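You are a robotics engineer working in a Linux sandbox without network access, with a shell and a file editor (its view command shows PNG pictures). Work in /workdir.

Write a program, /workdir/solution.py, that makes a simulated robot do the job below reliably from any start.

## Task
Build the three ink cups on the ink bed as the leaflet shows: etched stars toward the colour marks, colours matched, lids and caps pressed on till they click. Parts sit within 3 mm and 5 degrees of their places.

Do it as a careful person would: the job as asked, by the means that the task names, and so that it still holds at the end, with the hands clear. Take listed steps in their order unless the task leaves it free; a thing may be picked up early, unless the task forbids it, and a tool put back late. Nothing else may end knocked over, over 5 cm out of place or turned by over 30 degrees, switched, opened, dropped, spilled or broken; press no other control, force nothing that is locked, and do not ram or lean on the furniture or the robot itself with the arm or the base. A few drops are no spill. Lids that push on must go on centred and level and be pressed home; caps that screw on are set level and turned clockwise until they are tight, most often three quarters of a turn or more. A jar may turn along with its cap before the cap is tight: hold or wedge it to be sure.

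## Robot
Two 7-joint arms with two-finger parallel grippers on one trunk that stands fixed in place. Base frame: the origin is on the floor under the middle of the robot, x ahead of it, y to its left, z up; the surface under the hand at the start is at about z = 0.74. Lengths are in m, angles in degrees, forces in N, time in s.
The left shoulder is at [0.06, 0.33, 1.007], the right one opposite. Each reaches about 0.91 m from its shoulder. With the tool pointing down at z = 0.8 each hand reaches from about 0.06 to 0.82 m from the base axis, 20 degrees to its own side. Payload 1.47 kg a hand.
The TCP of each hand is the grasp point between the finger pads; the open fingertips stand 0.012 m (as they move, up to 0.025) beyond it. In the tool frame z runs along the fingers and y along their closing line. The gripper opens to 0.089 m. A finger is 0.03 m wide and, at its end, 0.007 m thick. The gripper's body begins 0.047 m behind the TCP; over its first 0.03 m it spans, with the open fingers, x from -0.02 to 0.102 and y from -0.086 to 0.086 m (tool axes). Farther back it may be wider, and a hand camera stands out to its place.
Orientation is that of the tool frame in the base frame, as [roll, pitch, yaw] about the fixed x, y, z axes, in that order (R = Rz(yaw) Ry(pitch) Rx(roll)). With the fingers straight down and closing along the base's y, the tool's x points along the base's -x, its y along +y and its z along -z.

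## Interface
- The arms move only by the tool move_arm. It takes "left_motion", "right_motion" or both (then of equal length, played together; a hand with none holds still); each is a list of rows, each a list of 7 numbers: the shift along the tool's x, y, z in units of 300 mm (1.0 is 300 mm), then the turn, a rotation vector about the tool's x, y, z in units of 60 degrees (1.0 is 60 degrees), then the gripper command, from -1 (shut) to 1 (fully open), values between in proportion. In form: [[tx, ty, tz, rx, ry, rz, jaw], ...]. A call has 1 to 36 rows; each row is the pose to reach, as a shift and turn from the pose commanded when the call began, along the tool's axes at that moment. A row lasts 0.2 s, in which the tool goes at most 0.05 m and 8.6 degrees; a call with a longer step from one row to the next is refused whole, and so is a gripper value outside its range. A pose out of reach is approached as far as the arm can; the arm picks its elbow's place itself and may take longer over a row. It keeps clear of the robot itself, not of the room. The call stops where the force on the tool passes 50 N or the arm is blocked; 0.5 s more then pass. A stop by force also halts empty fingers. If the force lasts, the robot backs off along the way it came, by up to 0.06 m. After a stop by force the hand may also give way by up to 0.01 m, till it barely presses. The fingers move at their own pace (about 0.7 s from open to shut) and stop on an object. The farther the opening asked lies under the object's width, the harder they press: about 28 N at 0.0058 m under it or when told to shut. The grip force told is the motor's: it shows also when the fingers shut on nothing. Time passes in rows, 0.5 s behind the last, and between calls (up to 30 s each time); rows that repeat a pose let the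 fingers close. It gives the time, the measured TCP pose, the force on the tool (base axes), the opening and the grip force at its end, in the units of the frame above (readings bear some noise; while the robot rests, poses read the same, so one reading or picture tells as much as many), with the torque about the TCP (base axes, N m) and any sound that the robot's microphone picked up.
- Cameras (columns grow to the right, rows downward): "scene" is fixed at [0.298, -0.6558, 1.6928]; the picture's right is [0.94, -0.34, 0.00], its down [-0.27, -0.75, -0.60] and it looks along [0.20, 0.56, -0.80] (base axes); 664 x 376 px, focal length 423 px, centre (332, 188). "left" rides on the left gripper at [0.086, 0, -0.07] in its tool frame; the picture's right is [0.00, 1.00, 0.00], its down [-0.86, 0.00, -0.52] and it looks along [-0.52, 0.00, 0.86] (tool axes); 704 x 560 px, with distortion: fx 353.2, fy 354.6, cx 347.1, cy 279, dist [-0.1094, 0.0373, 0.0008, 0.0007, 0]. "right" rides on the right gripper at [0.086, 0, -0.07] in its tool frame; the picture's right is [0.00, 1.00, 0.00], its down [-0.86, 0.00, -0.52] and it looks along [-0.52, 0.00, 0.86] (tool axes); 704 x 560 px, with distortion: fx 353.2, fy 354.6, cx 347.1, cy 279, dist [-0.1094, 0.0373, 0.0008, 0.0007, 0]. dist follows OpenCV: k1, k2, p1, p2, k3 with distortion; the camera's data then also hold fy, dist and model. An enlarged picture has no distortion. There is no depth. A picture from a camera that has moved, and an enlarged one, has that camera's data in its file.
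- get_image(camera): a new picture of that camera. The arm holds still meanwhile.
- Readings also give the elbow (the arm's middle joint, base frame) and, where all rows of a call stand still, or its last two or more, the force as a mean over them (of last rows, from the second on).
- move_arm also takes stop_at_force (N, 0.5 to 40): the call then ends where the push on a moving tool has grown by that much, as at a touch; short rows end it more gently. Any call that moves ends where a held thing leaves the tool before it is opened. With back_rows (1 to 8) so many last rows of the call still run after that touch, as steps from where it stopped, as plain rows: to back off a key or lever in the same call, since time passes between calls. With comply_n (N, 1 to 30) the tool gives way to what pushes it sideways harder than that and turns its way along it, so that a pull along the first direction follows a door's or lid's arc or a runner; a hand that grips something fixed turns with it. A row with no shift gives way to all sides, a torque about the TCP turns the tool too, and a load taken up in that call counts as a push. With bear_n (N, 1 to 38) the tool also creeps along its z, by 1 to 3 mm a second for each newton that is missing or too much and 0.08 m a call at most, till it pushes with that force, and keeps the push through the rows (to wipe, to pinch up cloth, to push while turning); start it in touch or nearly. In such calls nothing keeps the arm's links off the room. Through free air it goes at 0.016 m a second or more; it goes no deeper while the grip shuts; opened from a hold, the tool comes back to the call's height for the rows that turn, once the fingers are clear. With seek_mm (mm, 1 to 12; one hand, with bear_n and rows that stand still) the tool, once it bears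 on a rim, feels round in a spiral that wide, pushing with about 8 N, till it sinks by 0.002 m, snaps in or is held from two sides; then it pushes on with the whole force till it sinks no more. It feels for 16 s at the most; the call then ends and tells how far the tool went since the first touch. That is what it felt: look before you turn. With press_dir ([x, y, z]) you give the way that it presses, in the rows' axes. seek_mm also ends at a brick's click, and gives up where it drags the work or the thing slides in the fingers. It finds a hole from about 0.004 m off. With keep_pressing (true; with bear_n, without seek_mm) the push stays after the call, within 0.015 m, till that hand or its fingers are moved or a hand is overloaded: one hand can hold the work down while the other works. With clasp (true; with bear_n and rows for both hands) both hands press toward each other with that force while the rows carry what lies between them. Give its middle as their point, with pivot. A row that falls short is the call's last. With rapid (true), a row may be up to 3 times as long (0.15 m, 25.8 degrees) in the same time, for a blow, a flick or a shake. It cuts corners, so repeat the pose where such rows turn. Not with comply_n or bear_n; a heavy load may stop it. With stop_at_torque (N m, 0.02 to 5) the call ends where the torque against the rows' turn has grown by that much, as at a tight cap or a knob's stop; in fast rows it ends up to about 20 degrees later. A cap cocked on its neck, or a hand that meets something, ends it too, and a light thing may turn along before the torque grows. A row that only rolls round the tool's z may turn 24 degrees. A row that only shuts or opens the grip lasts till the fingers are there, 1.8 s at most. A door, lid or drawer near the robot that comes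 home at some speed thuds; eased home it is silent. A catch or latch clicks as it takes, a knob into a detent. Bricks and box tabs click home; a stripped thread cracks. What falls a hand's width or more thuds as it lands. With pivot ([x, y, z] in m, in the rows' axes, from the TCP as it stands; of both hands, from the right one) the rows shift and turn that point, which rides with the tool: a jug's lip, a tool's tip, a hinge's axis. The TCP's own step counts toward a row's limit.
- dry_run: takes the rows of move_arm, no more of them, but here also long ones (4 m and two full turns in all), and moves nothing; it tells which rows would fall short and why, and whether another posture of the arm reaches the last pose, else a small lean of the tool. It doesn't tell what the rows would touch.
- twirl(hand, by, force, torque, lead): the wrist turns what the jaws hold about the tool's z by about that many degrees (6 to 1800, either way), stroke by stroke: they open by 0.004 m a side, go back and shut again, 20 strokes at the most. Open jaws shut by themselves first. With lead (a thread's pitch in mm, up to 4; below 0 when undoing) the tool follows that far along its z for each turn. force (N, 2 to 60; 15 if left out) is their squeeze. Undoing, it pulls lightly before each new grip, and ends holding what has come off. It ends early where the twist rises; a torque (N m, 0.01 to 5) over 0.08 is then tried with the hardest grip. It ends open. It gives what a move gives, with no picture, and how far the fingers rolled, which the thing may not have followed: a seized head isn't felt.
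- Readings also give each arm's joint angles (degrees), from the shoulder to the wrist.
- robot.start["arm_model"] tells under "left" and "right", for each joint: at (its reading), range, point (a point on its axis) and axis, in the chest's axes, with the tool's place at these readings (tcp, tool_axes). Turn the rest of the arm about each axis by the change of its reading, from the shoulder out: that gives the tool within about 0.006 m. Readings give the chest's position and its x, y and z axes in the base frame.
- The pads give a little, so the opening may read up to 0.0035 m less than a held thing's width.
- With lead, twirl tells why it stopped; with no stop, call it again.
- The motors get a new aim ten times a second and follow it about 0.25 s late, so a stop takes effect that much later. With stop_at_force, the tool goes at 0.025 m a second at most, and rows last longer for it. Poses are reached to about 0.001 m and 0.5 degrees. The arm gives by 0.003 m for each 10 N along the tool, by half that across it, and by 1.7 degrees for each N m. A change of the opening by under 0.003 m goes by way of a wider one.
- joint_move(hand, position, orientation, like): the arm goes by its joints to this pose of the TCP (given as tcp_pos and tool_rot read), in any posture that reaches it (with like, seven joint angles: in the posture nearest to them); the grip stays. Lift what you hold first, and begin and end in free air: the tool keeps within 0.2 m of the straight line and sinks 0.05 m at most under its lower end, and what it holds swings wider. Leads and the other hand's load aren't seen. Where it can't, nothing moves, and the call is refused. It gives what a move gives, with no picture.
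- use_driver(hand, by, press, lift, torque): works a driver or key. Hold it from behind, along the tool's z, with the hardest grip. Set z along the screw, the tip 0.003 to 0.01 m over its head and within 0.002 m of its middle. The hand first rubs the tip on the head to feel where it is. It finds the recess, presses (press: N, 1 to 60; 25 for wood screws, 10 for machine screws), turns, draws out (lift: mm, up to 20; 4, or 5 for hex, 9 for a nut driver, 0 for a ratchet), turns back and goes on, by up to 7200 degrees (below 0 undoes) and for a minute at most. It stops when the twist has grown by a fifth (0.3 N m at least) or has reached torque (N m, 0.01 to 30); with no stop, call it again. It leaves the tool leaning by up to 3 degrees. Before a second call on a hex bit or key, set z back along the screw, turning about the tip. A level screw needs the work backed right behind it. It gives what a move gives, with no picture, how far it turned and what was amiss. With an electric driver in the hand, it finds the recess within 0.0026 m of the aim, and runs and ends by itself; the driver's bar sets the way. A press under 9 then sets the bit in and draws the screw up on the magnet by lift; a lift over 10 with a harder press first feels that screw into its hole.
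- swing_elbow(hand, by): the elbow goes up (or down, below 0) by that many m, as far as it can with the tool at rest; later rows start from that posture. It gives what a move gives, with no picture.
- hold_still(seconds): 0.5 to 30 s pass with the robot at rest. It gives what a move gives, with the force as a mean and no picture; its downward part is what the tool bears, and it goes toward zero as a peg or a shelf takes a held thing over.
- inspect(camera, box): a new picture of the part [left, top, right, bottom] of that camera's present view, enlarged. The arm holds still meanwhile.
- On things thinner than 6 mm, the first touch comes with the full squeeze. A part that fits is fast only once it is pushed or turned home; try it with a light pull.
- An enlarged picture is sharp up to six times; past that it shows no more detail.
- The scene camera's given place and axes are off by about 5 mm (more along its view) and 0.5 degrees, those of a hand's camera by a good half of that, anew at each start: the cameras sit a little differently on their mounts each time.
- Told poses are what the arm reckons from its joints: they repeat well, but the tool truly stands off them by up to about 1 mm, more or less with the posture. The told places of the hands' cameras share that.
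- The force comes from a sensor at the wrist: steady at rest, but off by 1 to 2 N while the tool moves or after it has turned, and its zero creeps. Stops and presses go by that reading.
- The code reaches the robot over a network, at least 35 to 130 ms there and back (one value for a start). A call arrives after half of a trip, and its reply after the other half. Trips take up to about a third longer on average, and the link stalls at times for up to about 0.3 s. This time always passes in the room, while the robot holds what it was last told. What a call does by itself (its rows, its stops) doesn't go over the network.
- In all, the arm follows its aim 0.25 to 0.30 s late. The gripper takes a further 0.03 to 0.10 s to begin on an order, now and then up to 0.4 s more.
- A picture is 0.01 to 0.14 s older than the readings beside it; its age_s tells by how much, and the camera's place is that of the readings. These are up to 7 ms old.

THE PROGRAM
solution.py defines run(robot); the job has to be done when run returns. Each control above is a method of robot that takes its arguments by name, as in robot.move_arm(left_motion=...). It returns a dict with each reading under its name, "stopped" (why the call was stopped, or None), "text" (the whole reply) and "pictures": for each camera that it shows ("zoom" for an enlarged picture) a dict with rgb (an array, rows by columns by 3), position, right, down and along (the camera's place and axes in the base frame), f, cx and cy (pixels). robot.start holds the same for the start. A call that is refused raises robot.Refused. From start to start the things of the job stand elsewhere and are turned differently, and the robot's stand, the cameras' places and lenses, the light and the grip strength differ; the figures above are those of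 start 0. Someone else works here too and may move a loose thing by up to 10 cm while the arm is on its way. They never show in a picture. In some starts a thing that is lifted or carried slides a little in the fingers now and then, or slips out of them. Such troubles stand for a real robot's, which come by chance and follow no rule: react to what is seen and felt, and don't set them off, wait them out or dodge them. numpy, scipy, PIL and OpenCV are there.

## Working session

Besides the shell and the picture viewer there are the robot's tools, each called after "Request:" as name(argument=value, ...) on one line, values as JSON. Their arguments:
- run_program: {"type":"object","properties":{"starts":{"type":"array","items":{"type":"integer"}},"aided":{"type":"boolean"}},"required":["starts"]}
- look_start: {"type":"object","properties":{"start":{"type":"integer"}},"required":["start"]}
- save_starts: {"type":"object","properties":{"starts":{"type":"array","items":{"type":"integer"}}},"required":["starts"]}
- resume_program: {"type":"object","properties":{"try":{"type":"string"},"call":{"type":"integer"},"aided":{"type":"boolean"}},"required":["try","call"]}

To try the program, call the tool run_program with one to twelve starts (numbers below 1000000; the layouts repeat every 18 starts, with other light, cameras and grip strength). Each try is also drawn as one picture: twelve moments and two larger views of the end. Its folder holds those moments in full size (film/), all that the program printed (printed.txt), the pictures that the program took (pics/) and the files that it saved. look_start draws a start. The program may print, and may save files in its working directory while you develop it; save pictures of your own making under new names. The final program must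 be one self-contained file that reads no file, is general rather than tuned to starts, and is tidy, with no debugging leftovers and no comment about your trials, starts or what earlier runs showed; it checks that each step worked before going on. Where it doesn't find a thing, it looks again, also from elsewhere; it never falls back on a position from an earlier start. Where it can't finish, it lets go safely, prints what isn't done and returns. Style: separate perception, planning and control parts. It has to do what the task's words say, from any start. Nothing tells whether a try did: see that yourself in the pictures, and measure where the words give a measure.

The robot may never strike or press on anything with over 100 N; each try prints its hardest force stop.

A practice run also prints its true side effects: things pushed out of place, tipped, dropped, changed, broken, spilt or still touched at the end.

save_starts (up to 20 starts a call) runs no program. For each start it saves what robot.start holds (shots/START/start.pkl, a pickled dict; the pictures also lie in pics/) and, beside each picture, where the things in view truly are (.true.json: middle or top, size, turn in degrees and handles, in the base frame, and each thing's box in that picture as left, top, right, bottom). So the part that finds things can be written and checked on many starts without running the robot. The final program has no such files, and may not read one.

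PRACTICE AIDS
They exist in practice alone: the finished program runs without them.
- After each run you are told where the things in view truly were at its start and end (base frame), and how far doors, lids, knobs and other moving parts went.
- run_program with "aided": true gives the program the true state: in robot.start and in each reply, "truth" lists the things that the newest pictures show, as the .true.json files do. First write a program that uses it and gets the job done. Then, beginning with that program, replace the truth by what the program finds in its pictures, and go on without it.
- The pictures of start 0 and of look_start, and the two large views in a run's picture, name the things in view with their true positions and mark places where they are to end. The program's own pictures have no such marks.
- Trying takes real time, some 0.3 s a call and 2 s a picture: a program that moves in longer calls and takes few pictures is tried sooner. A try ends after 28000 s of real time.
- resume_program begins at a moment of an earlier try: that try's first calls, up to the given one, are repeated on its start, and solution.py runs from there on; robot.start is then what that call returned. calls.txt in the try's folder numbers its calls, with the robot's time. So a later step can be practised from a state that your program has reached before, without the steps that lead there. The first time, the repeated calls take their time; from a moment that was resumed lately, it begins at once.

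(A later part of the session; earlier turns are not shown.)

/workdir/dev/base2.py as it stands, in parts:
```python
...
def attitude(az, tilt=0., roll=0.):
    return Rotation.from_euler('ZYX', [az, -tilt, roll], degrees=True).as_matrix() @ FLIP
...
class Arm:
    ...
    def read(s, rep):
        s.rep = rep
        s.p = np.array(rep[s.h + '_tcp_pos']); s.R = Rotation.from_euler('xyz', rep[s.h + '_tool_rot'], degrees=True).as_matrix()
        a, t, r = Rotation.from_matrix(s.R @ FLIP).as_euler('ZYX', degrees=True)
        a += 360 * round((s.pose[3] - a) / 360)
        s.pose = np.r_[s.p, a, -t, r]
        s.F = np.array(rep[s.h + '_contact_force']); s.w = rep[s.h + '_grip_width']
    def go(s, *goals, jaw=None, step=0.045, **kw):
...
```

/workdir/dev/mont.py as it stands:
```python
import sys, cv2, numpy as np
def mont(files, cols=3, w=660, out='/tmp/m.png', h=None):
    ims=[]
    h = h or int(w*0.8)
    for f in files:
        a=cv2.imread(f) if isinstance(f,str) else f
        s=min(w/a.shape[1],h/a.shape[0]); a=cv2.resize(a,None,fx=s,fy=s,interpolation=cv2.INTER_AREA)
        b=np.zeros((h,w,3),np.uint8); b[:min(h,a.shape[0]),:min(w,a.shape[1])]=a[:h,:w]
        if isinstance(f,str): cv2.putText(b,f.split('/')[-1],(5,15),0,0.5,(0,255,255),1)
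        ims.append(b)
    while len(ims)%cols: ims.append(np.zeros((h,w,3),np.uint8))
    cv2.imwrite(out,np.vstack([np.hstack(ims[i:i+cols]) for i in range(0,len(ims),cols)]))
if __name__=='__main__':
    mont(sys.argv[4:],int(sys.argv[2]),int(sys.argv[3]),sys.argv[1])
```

View /tmp/m1.png

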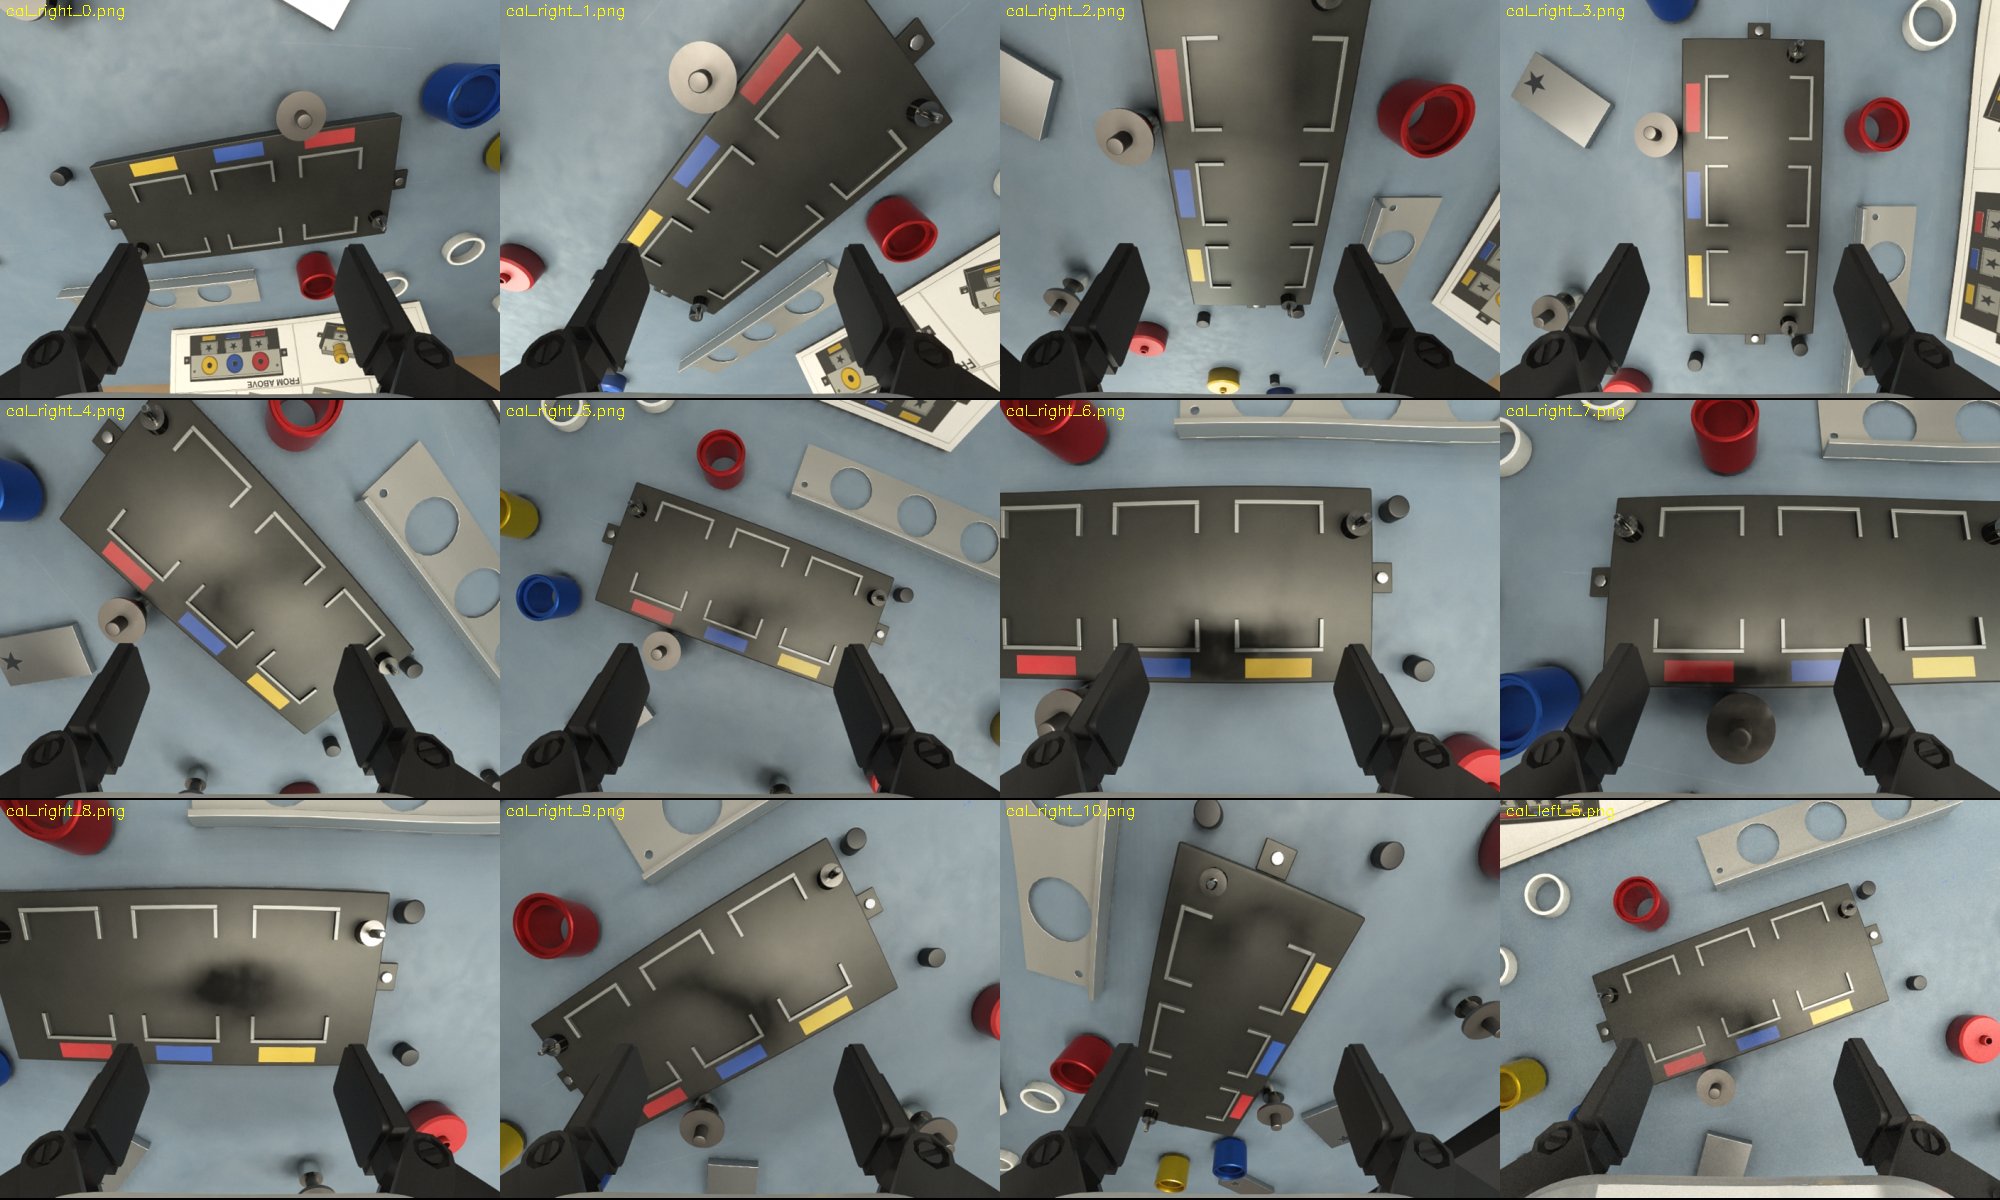

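View /tmp/m2.png

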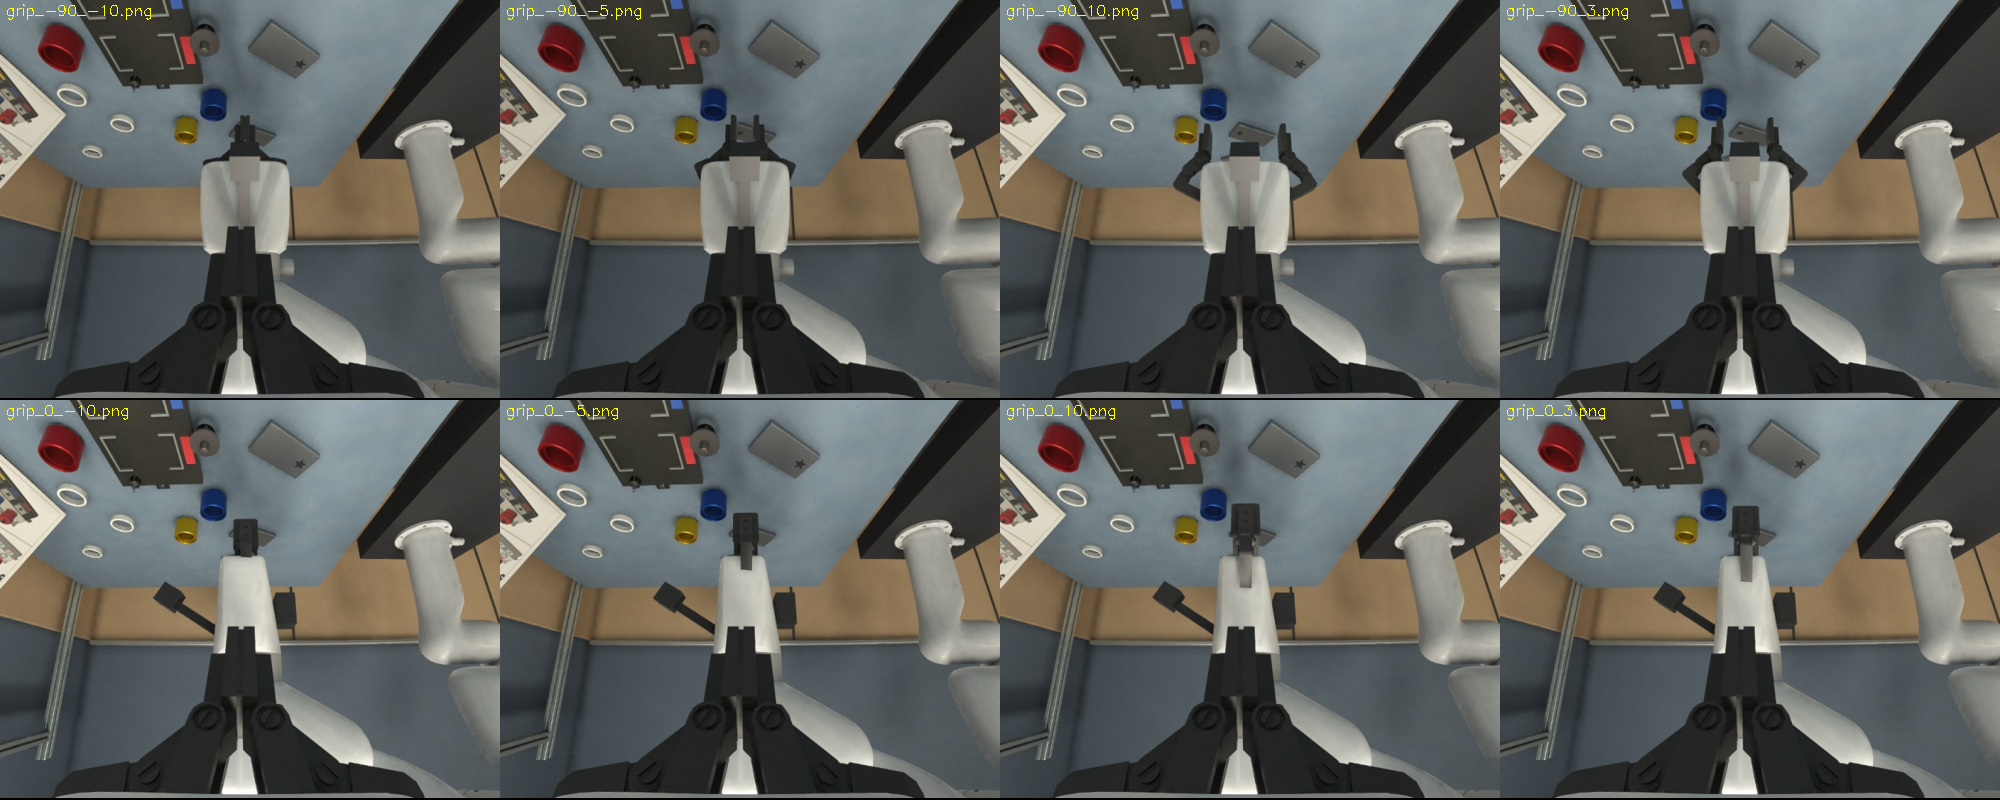

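```bash
cd /workdir; cat dev/base2.py > solution.py; cat >> solution.py <<'EOF'
class Exact:
    def __init__(s,A):
        s.A=A; s.p=A.p.copy(); s.R=A.R.copy()
    def rows(s,poses,tag='',**kw):
        A=s.A
        rows=[list(s.R.T@(q[:3]-s.p)/0.3)+list(Rotation.from_matrix(s.R.T@attitude(*q[3:])).as_rotvec(degrees=True)/60)+[A.jaw] for q in poses]
        rep=A.r.move_arm(**{A.h+'_motion':rows},**kw); A.pose=np.array(poses[-1]); A.read(rep)
        s.p=np.array(poses[-1][:3]); s.R=attitude(*poses[-1][3:]); s.q=np.array(poses[-1])
        print('%-10s'%tag,'cmd',np.round(s.q[:3]*1000,1),'err',np.round((A.pose-s.q)*[1000,1000,1000,1,1,1],2),'q',rep[A.h+'_joint angles'],rep['clock'],rep['stopped'])
    def line(s,g,n,tag='',rep=0,**kw):
        a=s.q; g=np.array(g,float)
        s.rows([a+(g-a)*k/n for k in range(1,n+1)]+[g]*rep,tag,**kw)
def run(robot):
    np.set_printoptions(suppress=True, linewidth=200)
    R = Arm(robot, 'right'); L = Arm(robot, 'left')
    L.go([0.38,0.36,1.0])
    E=Exact(R); E.q=R.pose.copy()
    E.line([0.66,-0.05,0.88,0,20,0],30,'long')
    for i in range(3): E.line(E.q,3,'still')
    robot.hold_still(seconds=2); E.line(E.q,1,'held')
    mm=np.array([.001,.001,.001,1,1,1])
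    for i in range(8): E.line(E.q+mm*[0.3,0,0,0,0,0],1,'x+.3')
    for i in range(8): E.line(E.q+mm*[0,0.3,0,0,0,0],1,'y+.3')
    for i in range(8): E.line(E.q+mm*[0,0,0,0.15,0,0],1,'az+.15')
    for d in (1.5,-1.5,2,-2,3,-3,5,-5,10,-10,20,-20,40,-40): E.line(E.q+mm*[0,0,d,0,0,0],1,'z%g'%d)
    for d in (3,-3,10,-10): E.line(E.q+mm*[0,0,d,0,0,0],1,'z%g rep'%d,rep=3)
    for d in (10,-10,10,-10): E.line(E.q+mm*[0,0,d,0,0,0],5,'z%g /5'%d)
    for d in (-10,10,-10,10): E.line(E.q+mm*[0,0,d,0,0,0],5,'z%g saf'%d,stop_at_force=5)
    for d in (5,-5,5,-5): E.line(E.q+mm*[d,0,0,0,0,0],1,'x%g'%d)
    for d in (5,-5,5,-5): E.line(E.q+mm*[0,d,0,0,0,0],1,'y%g'%d)
EOF
```

```text
(no output)
```

Request:
run_program(starts=[0])

```text
start 0: the program ran to its end; ended at 70 s after 65 calls; force stops 0; side effects: none; picture: runs/007_start0/film.png
truly, at the start (base frame, m): etched plate middle [0.513, 0.462, 0.745], turned 113.0 degrees; etched plate middle [0.483, 0.337, 0.745], turned 61.0 degrees; etched plate middle [0.438, 0.101, 0.745], turned -124.0 degrees; cup frame middle [0.797, -0.166, 0.75], turned 90.0 degrees; doctor ring middle [0.83, 0.184, 0.746], turned -160.0 degrees; doctor ring middle [0.918, 0.402, 0.746], turned 39.0 degrees; doctor ring middle [0.774, 0.279, 0.746], turned 115.0 degrees; cup barrel middle [0.766, 0.07, 0.761], turned -151.0 degrees; cup barrel middle [0.559, 0.205, 0.761], turned 109.0 degrees; cup barrel middle [0.629, 0.288, 0.761], turned 113.0 degrees; magnet core middle [0.429, -0.125, 0.767], turned 79.0 degrees; magnet core middle [0.554, 0.058, 0.767], turned -145.0 degrees; magnet core middle [0.368, -0.271, 0.767], turned -131.0 degrees; cup lid middle [0.491, -0.249, 0.755], turned -110.0 degrees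; cup lid middle [0.703, -0.474, 0.755], turned -33.0 degrees; cup lid middle [0.595, -0.387, 0.755], turned 125.0 degrees
truly, at the end (base frame, m): etched plate middle [0.513, 0.462, 0.745], turned 113.0 degrees; etched plate middle [0.483, 0.337, 0.745], turned 61.0 degrees; etched plate middle [0.438, 0.101, 0.745], turned -124.0 degrees; cup frame middle [0.797, -0.166, 0.75], turned 90.0 degrees; doctor ring middle [0.83, 0.184, 0.746], turned -160.0 degrees; doctor ring middle [0.918, 0.402, 0.746], turned 39.0 degrees; doctor ring middle [0.774, 0.279, 0.746], turned 115.0 degrees; cup barrel middle [0.766, 0.07, 0.761], turned -151.0 degrees; cup barrel middle [0.559, 0.205, 0.761], turned 109.0 degrees; cup barrel middle [0.629, 0.288, 0.761], turned 113.0 degrees; magnet core middle [0.429, -0.125, 0.767], turned 79.0 degrees; magnet core middle [0.554, 0.058, 0.767], turned -145.0 degrees; magnet core middle [0.368, -0.271, 0.767], turned -131.0 degrees; cup lid middle [0.491, -0.249, 0.755], turned -110.0 degrees; cup lid middle [0.703, -0.474, 0.755], turned -33.0 degrees; cup lid middle [0.595, -0.387, 0.755], turned 125.0 degrees
 0.1  0.3  0.2  0.   0.2 -0. ] q [55.8, 35.6, -34.5, 95.2, 16.3, 36.9, 16.9] 47.1 None
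z-3 rep    cmd [662.4 -47.6 880. ] err [ 0.3 -0.1  0.3 -0.   0.2 -0.1] q [56.8, 36.4, -35.8, 95.3, 18.1, 36.8, 15.9] 48.5 None
z10 rep    cmd [662.4 -47.6 890. ] err [-0.1 -0.2  0.5 -0.1  0.2 -0. ] q [57.0, 35.5, -36.2, 94.9, 17.4, 37.9, 16.2] 49.9 None
z-10 rep   cmd [662.4 -47.6 880. ] err [ 0.4 -0.3  0.2  0.   0.2 -0. ] q [56.6, 36.3, -35.6, 95.3, 17.9, 36.8, 16.0] 51.3 None
z10 /5     cmd [662.4 -47.6 890. ] err [ 0.2 -0.   0.5 -0.1  0.2 -0. ] q [56.9, 35.4, -36.0, 94.9, 17.3, 37.9, 16.3] 52.9 None
z-10 /5    cmd [662.4 -47.6 880. ] err [ 0.5  0.1  0.1  0.   0.2 -0. ] q [56.5, 36.3, -35.4, 95.2, 17.7, 36.7, 16.1] 54.5 None
z10 /5     cmd [662.4 -47.6 890. ] err [ 0.2 -0.1  0.1 -0.1  0.2 -0. ] q [56.7, 35.4, -35.8, 94.9, 17.1, 37.8, 16.3] 56.1 None
z-10 /5    cmd [662.4 -47.6 880. ] err [-0.2  0.1  0.3 -0.   0.2 -0.1] q [56.5, 36.2, -35.3, 95.4, 17.5, 36.7, 16.2] 57.7 None
z-10 saf   cmd [662.4 -47.6 870. ] err [-0.2  0.5  0.5 -0.   0.2 -0.1] q [56.1, 37.0, -34.7, 95.7, 17.9, 35.5, 16.1] 59.3 None
z10 saf    cmd [662.4 -47.6 880. ] err [ 0.2 -0.1  0.6 -0.1  0.2 -0. ] q [56.3, 36.1, -35.1, 95.3, 17.4, 36.7, 16.3] 60.9 None
z-10 saf   cmd [662.4 -47.6 870. ] err [ 0.4  0.3  0.2  0.   0.2 -0. ] q [55.9, 36.9, -34.5, 95.7, 17.8, 35.5, 16.2] 62.4 None
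z10 saf    cmd [662.4 -47.6 880. ] err [-0.3  0.2  0.2 -0.1  0.2 -0. ] q [56.2, 36.1, -35.0, 95.5, 17.2, 36.6, 16.4] 64.0 None
x5         cmd [667.4 -47.6 880. ] err [-0.2  0.1  0.7  0.   0.2 -0. ] q [55.4, 36.8, -34.6, 94.1, 17.4, 37.1, 16.2] 64.8 None
x-5        cmd [662.4 -47.6 880. ] err [ 0.1 -0.1 -0.4 -0.1  0.1 -0.1] q [56.1, 36.1, -34.9, 95.4, 17.1, 36.6, 16.5] 65.6 None
x5         cmd [667.4 -47.6 880. ] err [ 0.2  0.2  0.6  0.   0.2 -0. ] q [55.3, 36.8, -34.5, 94.0, 17.3, 37.1, 16.2] 66.4 None
x-5        cmd [662.4 -47.6 880. ] err [-0.2  0.2 -0.1  0.   0.2 -0. ] q [56.1, 36.1, -34.8, 95.4, 17.0, 36.5, 16.5] 67.2 None
y5         cmd [662.4 -42.6 880. ] err [-0.5  0.6 -0.2 -0.   0.2 -0.1] q [56.3, 36.5, -34.7, 94.7, 16.9, 36.9, 17.1] 68.0 None
y-5        cmd [662.4 -47.6 880. ] err [ 0.3  0.4 -0.2 -0.1  0.2 -0. ] q [55.9, 36.1, -34.7, 95.3, 17.0, 36.5, 16.6] 68.8 None
y5         cmd [662.4 -42.6 880. ] err [-0.3 -0.   0.  -0.   0.2 -0.1] q [56.2, 36.4, -34.6, 94.8, 16.8, 36.8, 17.1] 69.5 None
y-5        cmd [662.4 -47.6 880. ] err [ 0.3  0.2 -0.3 -0.1  0.2 -0. ] q [55.9, 36.1, -34.6, 95.3, 16.9, 36.5, 16.6] 70.3 None
```

```bash
cd /workdir; cat runs/007_start0/printed.txt | cut -c1-200 | head -60
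```

```text
long       cmd [660. -50. 880.] err [ 0.7 -0.2  0.1  0.   0.2  0. ] q [57.3, 36.0, -36.2, 96.0, 17.6, 36.6, 17.2] 8.5 None
still      cmd [660. -50. 880.] err [ 0.   0.2  0.1  0.2  0.2 -0. ] q [57.4, 36.0, -36.3, 96.1, 17.8, 36.6, 17.0] 9.6 None
still      cmd [660. -50. 880.] err [ 0.   0.2  0.1  0.2  0.2 -0. ] q [57.4, 36.0, -36.3, 96.1, 17.8, 36.6, 17.0] 10.8 None
still      cmd [660. -50. 880.] err [ 0.   0.2  0.1  0.2  0.2 -0. ] q [57.4, 36.0, -36.3, 96.1, 17.8, 36.6, 17.0] 12.0 None
held       cmd [660. -50. 880.] err [ 0.   0.2  0.1  0.2  0.2 -0. ] q [57.4, 36.0, -36.3, 96.1, 17.8, 36.6, 17.0] 15.3 None
x+.3       cmd [660.3 -50.  880. ] err [-0.3  0.2  0.1  0.2  0.2 -0. ] q [57.4, 36.0, -36.3, 96.1, 17.8, 36.6, 17.0] 16.1 None
x+.3       cmd [660.6 -50.  880. ] err [ 0.5 -0.1  0.4  0.1  0.2 -0. ] q [57.2, 36.2, -36.3, 95.9, 17.8, 36.7, 16.9] 16.9 None
x+.3       cmd [660.9 -50.  880. ] err [ 0.1  0.1  0.2  0.2  0.2 -0. ] q [57.3, 36.2, -36.3, 95.9, 17.8, 36.7, 16.9] 17.7 None
x+.3       cmd [661.2 -50.  880. ] err [-0.2  0.1  0.3  0.2  0.2 -0. ] q [57.3, 36.2, -36.3, 95.9, 17.8, 36.7, 16.9] 18.5 None
x+.3       cmd [661.5 -50.  880. ] err [-0.5  0.1  0.3  0.2  0.2 -0. ] q [57.3, 36.2, -36.3, 95.9, 17.8, 36.7, 16.9] 19.3 None
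x+.3       cmd [661.8 -50.  880. ] err [ 0.1 -0.4  0.1  0.1  0.2 -0. ] q [57.1, 36.3, -36.2, 95.7, 17.9, 36.8, 16.9] 20.1 None
x+.3       cmd [662.1 -50.  880. ] err [-0.3 -0.4  0.   0.2  0.2 -0. ] q [57.1, 36.3, -36.2, 95.7, 17.9, 36.7, 16.9] 20.9 None
x+.3       cmd [662.4 -50.  880. ] err [-0.5 -0.4  0.1  0.2  0.2 -0. ] q [57.1, 36.3, -36.2, 95.7, 17.9, 36.7, 16.9] 21.6 None
y+.3       cmd [662.4 -49.7 880. ] err [ 0.   0.5  0.1  0.2  0.2 -0. ] q [57.1, 36.4, -36.2, 95.5, 17.9, 36.8, 16.9] 22.4 None
y+.3       cmd [662.4 -49.4 880. ] err [ 0.   0.2  0.   0.2  0.2 -0. ] q [57.1, 36.4, -36.2, 95.5, 17.9, 36.8, 16.9] 23.2 None
y+.3       cmd [662.4 -49.1 880. ] err [ 0.  -0.1  0.1  0.2  0.2 -0. ] q [57.1, 36.4, -36.2, 95.5, 17.9, 36.8, 16.9] 24.0 None
y+.3       cmd [662.4 -48.8 880. ] err [ 0.2  0.3  0.1  0.2  0.2 -0. ] q [57.0, 36.5, -36.1, 95.2, 17.9, 36.9, 17.0] 24.8 None
y+.3       cmd [662.4 -48.5 880. ] err [ 0.2 -0.   0.   0.2  0.2 -0. ] q [57.0, 36.5, -36.1, 95.2, 17.9, 36.9, 17.0] 25.6 None
y+.3       cmd [662.4 -48.2 880. ] err [ 0.2 -0.3  0.1  0.2  0.2 -0. ] q [57.0, 36.5, -36.1, 95.2, 17.9, 36.9, 17.0] 26.4 None
y+.3       cmd [662.4 -47.9 880. ] err [ 0.2 -0.6  0.1  0.2  0.2 -0. ] q [57.1, 36.5, -36.1, 95.2, 17.9, 36.9, 17.0] 27.2 None
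y+.3       cmd [662.4 -47.6 880. ] err [ 0.5  0.1  0.   0.2  0.2 -0. ] q [57.0, 36.7, -36.1, 95.0, 17.9, 37.0, 17.1] 27.9 None
az+.15     cmd [662.4 -47.6 880. ] err [ 0.5  -0.    0.    0.05  0.2  -0.  ] q [57.0, 36.7, -36.1, 95.0, 17.9, 37.0, 17.1] 28.7 None
az+.15     cmd [662.4 -47.6 880. ] err [ 0.5 -0.   0.  -0.1  0.2 -0. ] q [57.0, 36.7, -36.1, 95.0, 17.9, 37.0, 17.1] 29.5 None
az+.15     cmd [662.4 -47.6 880. ] err [ 0.5  -0.    0.   -0.25  0.2  -0.  ] q [57.0, 36.7, -36.1, 95.0, 17.9, 37.0, 17.1] 30.3 None
az+.15     cmd [662.4 -47.6 880. ] err [ 0.5 -0.1 -0.1  0.   0.2  0. ] q [56.8, 36.5, -35.9, 95.1, 17.9, 36.9, 16.5] 31.1 None
az+.15     cmd [662.4 -47.6 880. ] err [ 0.5  -0.    0.   -0.05  0.2   0.  ] q [56.8, 36.5, -35.9, 95.1, 17.9, 36.9, 16.5] 31.9 None
az+.15     cmd [662.4 -47.6 880. ] err [ 0.5 -0.   0.  -0.2  0.2  0. ] q [56.8, 36.5, -35.9, 95.1, 17.9, 36.9, 16.5] 32.7 None
az+.15     cmd [662.4 -47.6 880. ] err [ 0.5  -0.1  -0.1   0.15  0.2  -0.1 ] q [56.6, 36.4, -35.6, 95.2, 18.0, 36.8, 15.9] 33.5 None
az+.15     cmd [662.4 -47.6 880. ] err [ 0.5 -0.1  0.   0.   0.2 -0. ] q [56.6, 36.4, -35.6, 95.2, 18.0, 36.8, 15.9] 34.3 None
z1.5       cmd [662.4 -47.6 881.5] err [ 0.3 -0.2  0.2  0.   0.2 -0. ] q [56.7, 36.3, -35.7, 95.2, 17.9, 36.9, 16.0] 35.1 None
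z-1.5      cmd [662.4 -47.6 880. ] err [ 0.5 -0.   0.   0.   0.2 -0. ] q [56.6, 36.4, -35.6, 95.2, 17.9, 36.7, 15.9] 35.9 None
z2         cmd [662.4 -47.6 882. ] err [ 0.4 -0.2 -0.1  0.   0.2 -0. ] q [56.7, 36.2, -35.7, 95.2, 17.8, 36.9, 16.0] 36.6 None
z-2        cmd [662.4 -47.6 880. ] err [ 0.5 -0.2 -0.2  0.   0.2 -0. ] q [56.6, 36.4, -35.6, 95.2, 17.9, 36.7, 15.9] 37.4 None
z3         cmd [662.4 -47.6 883. ] err [ 0.4 -0.1 -0.2 -0.1  0.2 -0. ] q [56.7, 36.1, -35.7, 95.1, 17.7, 37.0, 16.0] 38.2 None
z-3        cmd [662.4 -47.6 880. ] err [-0.3  0.3 -0.3  0.   0.2 -0. ] q [56.7, 36.3, -35.5, 95.4, 17.8, 36.6, 16.1] 39.0 None
z5         cmd [662.4 -47.6 885. ] err [-0.3  0.2 -0.1 -0.1  0.2 -0. ] q [56.8, 35.9, -35.8, 95.2, 17.5, 37.2, 16.2] 39.8 None
z-5        cmd [662.4 -47.6 880. ] err [ 0.   0.2  0.4 -0.   0.2 -0.1] q [56.6, 36.2, -35.5, 95.3, 17.7, 36.8, 16.1] 40.6 None
z10        cmd [662.4 -47.6 890. ] err [-0.2  0.1  0.1 -0.1  0.1 -0. ] q [56.8, 35.4, -35.9, 94.9, 17.1, 37.9, 16.4] 41.4 None
z-10       cmd [662.4 -47.6 880. ] err [ 0.1 -0.3  0.2 -0.1  0.2 -0.1] q [56.4, 36.2, -35.3, 95.4, 17.5, 36.7, 16.2] 42.2 None
z20        cmd [662.4 -47.6 900. ] err [ 0.4 -0.6 -0.3 -0.   0.2 -0.1] q [56.8, 34.6, -36.1, 94.5, 16.4, 39.0, 16.7] 43.1 None
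z-20       cmd [662.4 -47.6 880. ] err [ 0.6  0.1  0.6 -0.1  0.2 -0. ] q [56.1, 36.2, -35.0, 95.2, 17.2, 36.7, 16.4] 43.9 None
z40        cmd [662.4 -47.6 920. ] err [ 0.  -0.1  0.5  0.   0.2 -0. ] q [56.9, 33.0, -36.4, 93.1, 14.9, 41.5, 17.4] 44.8 None
z-40       cmd [662.4 -47.6 880. ] err [ 0.   0.2  0.1  0.   0.1 -0.1] q [55.7, 35.9, -34.3, 95.3, 16.5, 36.6, 16.8] 45.8 None
z3 rep     cmd [662.4 -47.6 883. ] err [ 0.1  0.3  0.2  0.   0.2 -0. ] q [55.8, 35.6, -34.5, 95.2, 16.3, 36.9, 16.9] 47.1 None
z-3 rep    cmd [662.4 -47.6 880. ] err [ 0.3 -0.1  0.3 -0.   0.2 -0.1] q [56.8, 36.4, -35.8, 95.3, 18.1, 36.8, 15.9] 48.5 None
z10 rep    cmd [662.4 -47.6 890. ] err [-0.1 -0.2  0.5 -0.1  0.2 -0. ] q [57.0, 35.5, -36.2, 94.9, 17.4, 37.9, 16.2] 49.9 None
z-10 rep   cmd [662.4 -47.6 880. ] err [ 0.4 -0.3  0.2  0.   0.2 -0. ] q [56.6, 36.3, -35.6, 95.3, 17.9, 36.8, 16.0] 51.3 None
z10 /5     cmd [662.4 -47.6 890. ] err [ 0.2 -0.   0.5 -0.1  0.2 -0. ] q [56.9, 35.4, -36.0, 94.9, 17.3, 37.9, 16.3] 52.9 None
z-10 /5    cmd [662.4 -47.6 880. ] err [ 0.5  0.1  0.1  0.   0.2 -0. ] q [56.5, 36.3, -35.4, 95.2, 17.7, 36.7, 16.1] 54.5 None
z10 /5     cmd [662.4 -47.6 890. ] err [ 0.2 -0.1  0.1 -0.1  0.2 -0. ] q [56.7, 35.4, -35.8, 94.9, 17.1, 37.8, 16.3] 56.1 None
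z-10 /5    cmd [662.4 -47.6 880. ] err [-0.2  0.1  0.3 -0.   0.2 -0.1] q [56.5, 36.2, -35.3, 95.4, 17.5, 36.7, 16.2] 57.7 None
z-10 saf   cmd [662.4 -47.6 870. ] err [-0.2  0.5  0.5 -0.   0.2 -0.1] q [56.1, 37.0, -34.7, 95.7, 17.9, 35.5, 16.1] 59.3 None
z10 saf    cmd [662.4 -47.6 880. ] err [ 0.2 -0.1  0.6 -0.1  0.2 -0. ] q [56.3, 36.1, -35.1, 95.3, 17.4, 36.7, 16.3] 60.9 None
z-10 saf   cmd [662.4 -47.6 870. ] err [ 0.4  0.3  0.2  0.   0.2 -0. ] q [55.9, 36.9, -34.5, 95.7, 17.8, 35.5, 16.2] 62.4 None
z10 saf    cmd [662.4 -47.6 880. ] err [-0.3  0.2  0.2 -0.1  0.2 -0. ] q [56.2, 36.1, -35.0, 95.5, 17.2, 36.6, 16.4] 64.0 None
x5         cmd [667.4 -47.6 880. ] err [-0.2  0.1  0.7  0.   0.2 -0. ] q [55.4, 36.8, -34.6, 94.1, 17.4, 37.1, 16.2] 64.8 None
x-5        cmd [662.4 -47.6 880. ] err [ 0.1 -0.1 -0.4 -0.1  0.1 -0.1] q [56.1, 36.1, -34.9, 95.4, 17.1, 36.6, 16.5] 65.6 None
x5         cmd [667.4 -47.6 880. ] err [ 0.2  0.2  0.6  0.   0.2 -0. ] q [55.3, 36.8, -34.5, 94.0, 17.3, 37.1, 16.2] 66.4 None
x-5        cmd [662.4 -47.6 880. ] err [-0.2  0.2 -0.1  0.   0.2 -0. ] q [56.1, 36.1, -34.8, 95.4, 17.0, 36.5, 16.5] 67.2 None
y5         cmd [662.4 -42.6 880. ] err [-0.5  0.6 -0.2 -0.   0.2 -0.1] q [56.3, 36.5, -34.7, 94.7, 16.9, 36.9, 17.1] 68.0 None
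```

```bash
cd /workdir; cat > dev/fit0.py <<'EOF'
import sys; sys.path.insert(0,'/workdir/dev')
import numpy as np, cv2, pickle
from scipy.spatial.transform import Rotation
from scipy.optimize import least_squares
from mont import mont
np.set_printoptions(suppress=True, linewidth=200, precision=3)
def load(f): return pickle.load(open(f,'rb'))
def rv(v): return Rotation.from_rotvec(v).as_matrix()
class View:
    def __init__(s,pic):
        s.pic=pic; s.A=Rotation.from_matrix(np.array([pic['right'],pic['down'],pic['along']]).T).as_matrix(); s.p=np.array(pic['position'])*1000
        s.im=cv2.GaussianBlur(pic['rgb'].astype(np.float32),(0,0),0.6); s.m=np.zeros(6); s.k=np.zeros(3)
    def cam(s): return s.A@rv(np.radians(s.m[3:])), s.p+s.A@s.m[:3]
    def proj(s,P):
        A,p=s.cam(); d=(P-p)@A; x,y=d[:,0]/d[:,2],d[:,1]/d[:,2]; pic=s.pic
        if 'dist' in pic:
            k1,k2,p1,p2,k3=pic['dist']; r=x*x+y*y; g=1+k1*r+k2*r*r
            x,y=x*g+2*p1*x*y+p2*(r+2*x*x),y*g+p1*(r+2*y*y)+2*p2*x*y
        return np.c_[pic['cx']+pic['f']*x*(1+s.k[2]/100)+s.k[0],pic['cy']+pic.get('fy',pic['f'])*y*(1+s.k[2]/100)+s.k[1]]
    def match(s,P,T,reach,pol=None,mask=None):
        uv=s.proj(P); t=s.proj(P+T*0.1)-uv; t/=np.linalg.norm(t,axis=1)[:,None]; n=np.c_[-t[:,1],t[:,0]]
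        o=np.arange(-reach-1.5,reach+1.6,0.5)
        prof=0
        for a in (-1.5,0,1.5):
            g=(uv[:,None]+n[:,None]*o[None,:,None]+a*t[:,None]).astype(np.float32)
            prof=prof+cv2.remap(s.im,g[...,0],g[...,1],cv2.INTER_CUBIC)/3
        d=prof[:,2:]-prof[:,:-2]; g=np.linalg.norm(d,axis=2); o=o[1:-1]
        if pol is not None: g=g*(d.sum(2)*pol[:,None]>=0)
        pk=(g[:,1:-1]>=g[:,2:])&(g[:,1:-1]>g[:,:-2])
        sc=pk*g[:,1:-1]*np.exp(-0.5*(o[1:-1]/(0.6*reach))**2)
        k=sc.argmax(1)+1; i=np.arange(len(P)); a,b,c=g[i,k-1],g[i,k],g[i,k+1]
        off=o[k]+0.25*(a-c)/np.minimum(a-2*b+c,-1e-6)
        h,w=s.im.shape[:2]
        ok=(sc.max(1)>2.5)&(uv[:,0]>5)&(uv[:,0]<w-5)&(uv[:,1]>5)&(uv[:,1]<h-5)
        return uv+n*off[:,None],n,ok*b/(b+8)
    def draw(s,P,scale=2,crop=True):
        im=cv2.resize(s.pic['rgb'][:,:,::-1],None,fx=scale,fy=scale,interpolation=cv2.INTER_CUBIC)
        for u in (s.proj(P)+0.5)*scale-0.5: cv2.circle(im,tuple(int(x*16) for x in np.clip(u,-1e4,1e4)),12,(0,255,0),-1,cv2.LINE_AA,4)
        return im
def seg(a,b,n):
    a,b=np.array(a,float),np.array(b,float); k=(np.arange(n)+1)/(n+1)
    return a+(b-a)*k[:,None], np.tile((b-a)/np.linalg.norm(b-a),(n,1))
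def rect(x0,x1,y0,y1,z,nx,ny):
    c=[(x0,y0,z),(x1,y0,z),(x1,y1,z),(x0,y1,z)]
    return [seg(c[i],c[(i+1)%4],nx if i%2==0 else ny) for i in range(4)]
def cat(L): return np.vstack([a for a,b in L]),np.vstack([b for a,b in L])
def place(P,q): return P@rv([0,0,np.radians(q[3])]).T+q[:3]
EOF
cat > dev/calbed.py <<'EOF'
from fit0 import *
names='pitch mx0 mx1 my fh xi xo yi yo bx0 bx1 by'.split()
g0=np.array([88,-74.2,-60.2,24,3,50.7,53.7,28.7,31.7,-79,63,156.])
def bed(g,camp):
    pitch,mx0,mx1,my,fh,xi,xo,yi,yo,bx0,bx1,by=g; L=[]; use=[]; pol=[]
    def add(items,u,p):
        for it,uu in zip(items,u if isinstance(u,list) else [u]*len(items)):
            L.append(it); use.append(np.full(len(it[0]),uu)); pol.append(np.full(len(it[0]),p))
    for k in (-1,0,1):
        y=k*pitch
        add(rect(mx0,mx1,y-my,y+my,0.1,3,8),True,-1)
        for s in (-1,1):
            x0,x1=sorted((s*xi,s*xo))
            r=rect(x0,x1,y-26,y+26,fh,1,8); add([r[1],r[3]],[camp[0]<x1,camp[0]>x0],-1)
            x0,x1=sorted((s*31,s*50))
            for t in (-1,1):
                y0,y1=sorted((y+t*yi,y+t*yo)); r=rect(x0,x1,y0,y1,fh,4,1); add([r[0],r[2]],[camp[1]>y0,camp[1]<y1],-1)
    add(rect(bx0,bx1,-by,by,-0.3,10,20),[camp[1]>-by,camp[0]<bx1,camp[1]<by,camp[0]>bx0],1)
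    return cat(L)+(np.concatenate(use),np.concatenate(pol))
if __name__=='__main__':
    d='/workdir/runs/006_start0/'
    V=[];meta=[]
    for hi,h in enumerate(('right','left')):
        for k in range(11):
            for z,n in enumerate(('cal','calz')): V.append(View(load(d+'%s_%s_%d.pkl'%(n,h,k)))); meta.append((hi,k,z))
    # x: geometry, bed pose per hand, mount per hand, zoom offsets, per view errors
    x=np.r_[g0,[648.7,-2,756,0]*2,np.zeros(12),np.zeros(6),np.zeros(22*6)]
    def setv(x,i):
        hi,k,z=meta[i]; v=V[i]; v.m=x[20+6*hi:26+6*hi]; v.k=x[32+3*z:35+3*z]*[z,z,1]
        e=x[38+6*(hi*11+k):44+6*(hi*11+k)]; q=x[12+4*hi:16+4*hi]
        P,T,use,pol=bed(x[:12],v.p-q[:3])
        P=place(P,q); P=(P-q[:3])@rv(np.radians(e[3:])).T+q[:3]+e[:3]
        return v,P,place(T,q)-q[:3],use,pol
    for reach in (14,10,6,3,2):
        M=[]
        for i in range(len(V)):
            v,P,T,use,pol=setv(x,i); u,n,w=v.match(P,T,reach*(1.6 if meta[i][2] else 1),pol); M.append((u,n,w*use))
        def rview(x,i):
            v,P,T,use,pol=setv(x,i); u,n,w=M[i]; return ((v.proj(P)-u)*n).sum(1)*w
        for it in range(3):
            H=np.zeros((len(x),len(x))); b=np.zeros(len(x)); allr=[]
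            for i in range(len(V)):
                hi,k,z=meta[i]; r=rview(x,i); idx=list(range(12))+list(range(12+4*hi,16+4*hi))+list(range(20+6*hi,26+6*hi))+list(range(32+3*z,35+3*z))+list(range(38+6*(hi*11+k),44+6*(hi*11+k)))
                J=np.array([(rview(x+0.01*np.eye(len(x))[j],i)-r)/0.01 for j in idx]).T
                w=1/(1+(r/(reach*0.12))**2)/0.3**2; allr.append(r[M[i][2]>0])
                H[np.ix_(idx,idx)]+=J.T@(J*w[:,None]); b[idx]+=J.T@(r*w)
            sig=np.r_[np.full(12,0.01 if reach>6 else 3),np.full(8,50),[4,4,4,.5,.5,.5]*2,[1,1,.5]*2,[.25,.25,.25,.05,.05,.05]*22]; x0=np.r_[g0,x[12:20],np.zeros(len(x)-20)]
            x=x-np.linalg.solve(H+np.diag(1/sig**2),b+(x-x0)/sig**2)
        print(reach,np.median(np.abs(np.concatenate(allr))))
    print(dict(zip(names,x[:12].round(2).tolist()))); print(x[12:20],'\n',x[20:32].reshape(2,6),x[32:38]); print(x[38:].reshape(-1,6))
    np.save('/workdir/dev/cal0.npy',x)
    v,P,T,use,pol=setv(x,13); cv2.imwrite('/tmp/m.png',v.draw(P[use]))
EOF
cd dev; time python3 calbed.py
```

```text
14 0.7448729984947287
10 0.44879971824503595
6 0.12218343602205539
3 0.11314807722556582
2 0.10542454422879648
{'pitch': 88.13, 'mx0': -73.28, 'mx1': -59.07, 'my': 24.14, 'fh': 3.9, 'xi': 50.91, 'xo': 53.32, 'yi': 28.78, 'yo': 31.31, 'bx0': -77.52, 'bx1': 65.48, 'by': 157.5}
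[650.515   0.909 755.02    0.072 650.336  -0.025 753.635  -0.047] 
 [[ 2.035 -0.826  1.644 -0.508  0.261 -0.258]
 [ 1.532  1.3   -0.562 -0.333  0.146 -0.065]] [0.    0.    0.127 0.316 0.284 0.072]
[[ 0.308  0.117 -0.125  0.017  0.081  0.006]
 [-0.211 -0.234 -0.014  0.018  0.031  0.012]
 [-0.06   0.203 -0.134  0.005  0.06   0.018]
 [ 0.031  0.028 -0.199 -0.005  0.001 -0.001]
 [ 0.001  0.228 -0.109 -0.005  0.019 -0.006]
 [-0.018 -0.123  0.147 -0.063  0.002  0.017]
 [-0.09   0.014  0.148 -0.038  0.047  0.015]
 [ 0.094 -0.009 -0.374  0.13  -0.036 -0.06 ]
 [ 0.005 -0.057  0.067 -0.095 -0.01  -0.029]
 [ 0.008 -0.046  0.249  0.014  0.025  0.006]
 [-0.069 -0.12   0.344  0.01   0.019  0.023]
 [ 0.14  -0.101 -0.194  0.018  0.097  0.023]
 [ 0.29   0.118 -0.113 -0.003  0.032 -0.003]
 [-0.042  0.072  0.072 -0.033 -0.001 -0.02 ]
 [ 0.061 -0.129  0.094  0.041  0.013  0.006]
 [-0.233 -0.074  0.236  0.023 -0.009 -0.028]
 [ 0.218 -0.172  0.018  0.004  0.019 -0.009]
 [-0.114 -0.286  0.104 -0.023  0.032  0.004]
 [-0.079 -0.003 -0.16  -0.005  0.06  -0.007]
 [-0.099  0.018 -0.058  0.019  0.023 -0.007]
 [-0.055 -0.008  0.002  0.017  0.004 -0.   ]
 [-0.088  0.565 -0.002  0.026  0.047  0.042]]
real	0m29.701s
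user	0m29.258s
sys	0m0.432s
```

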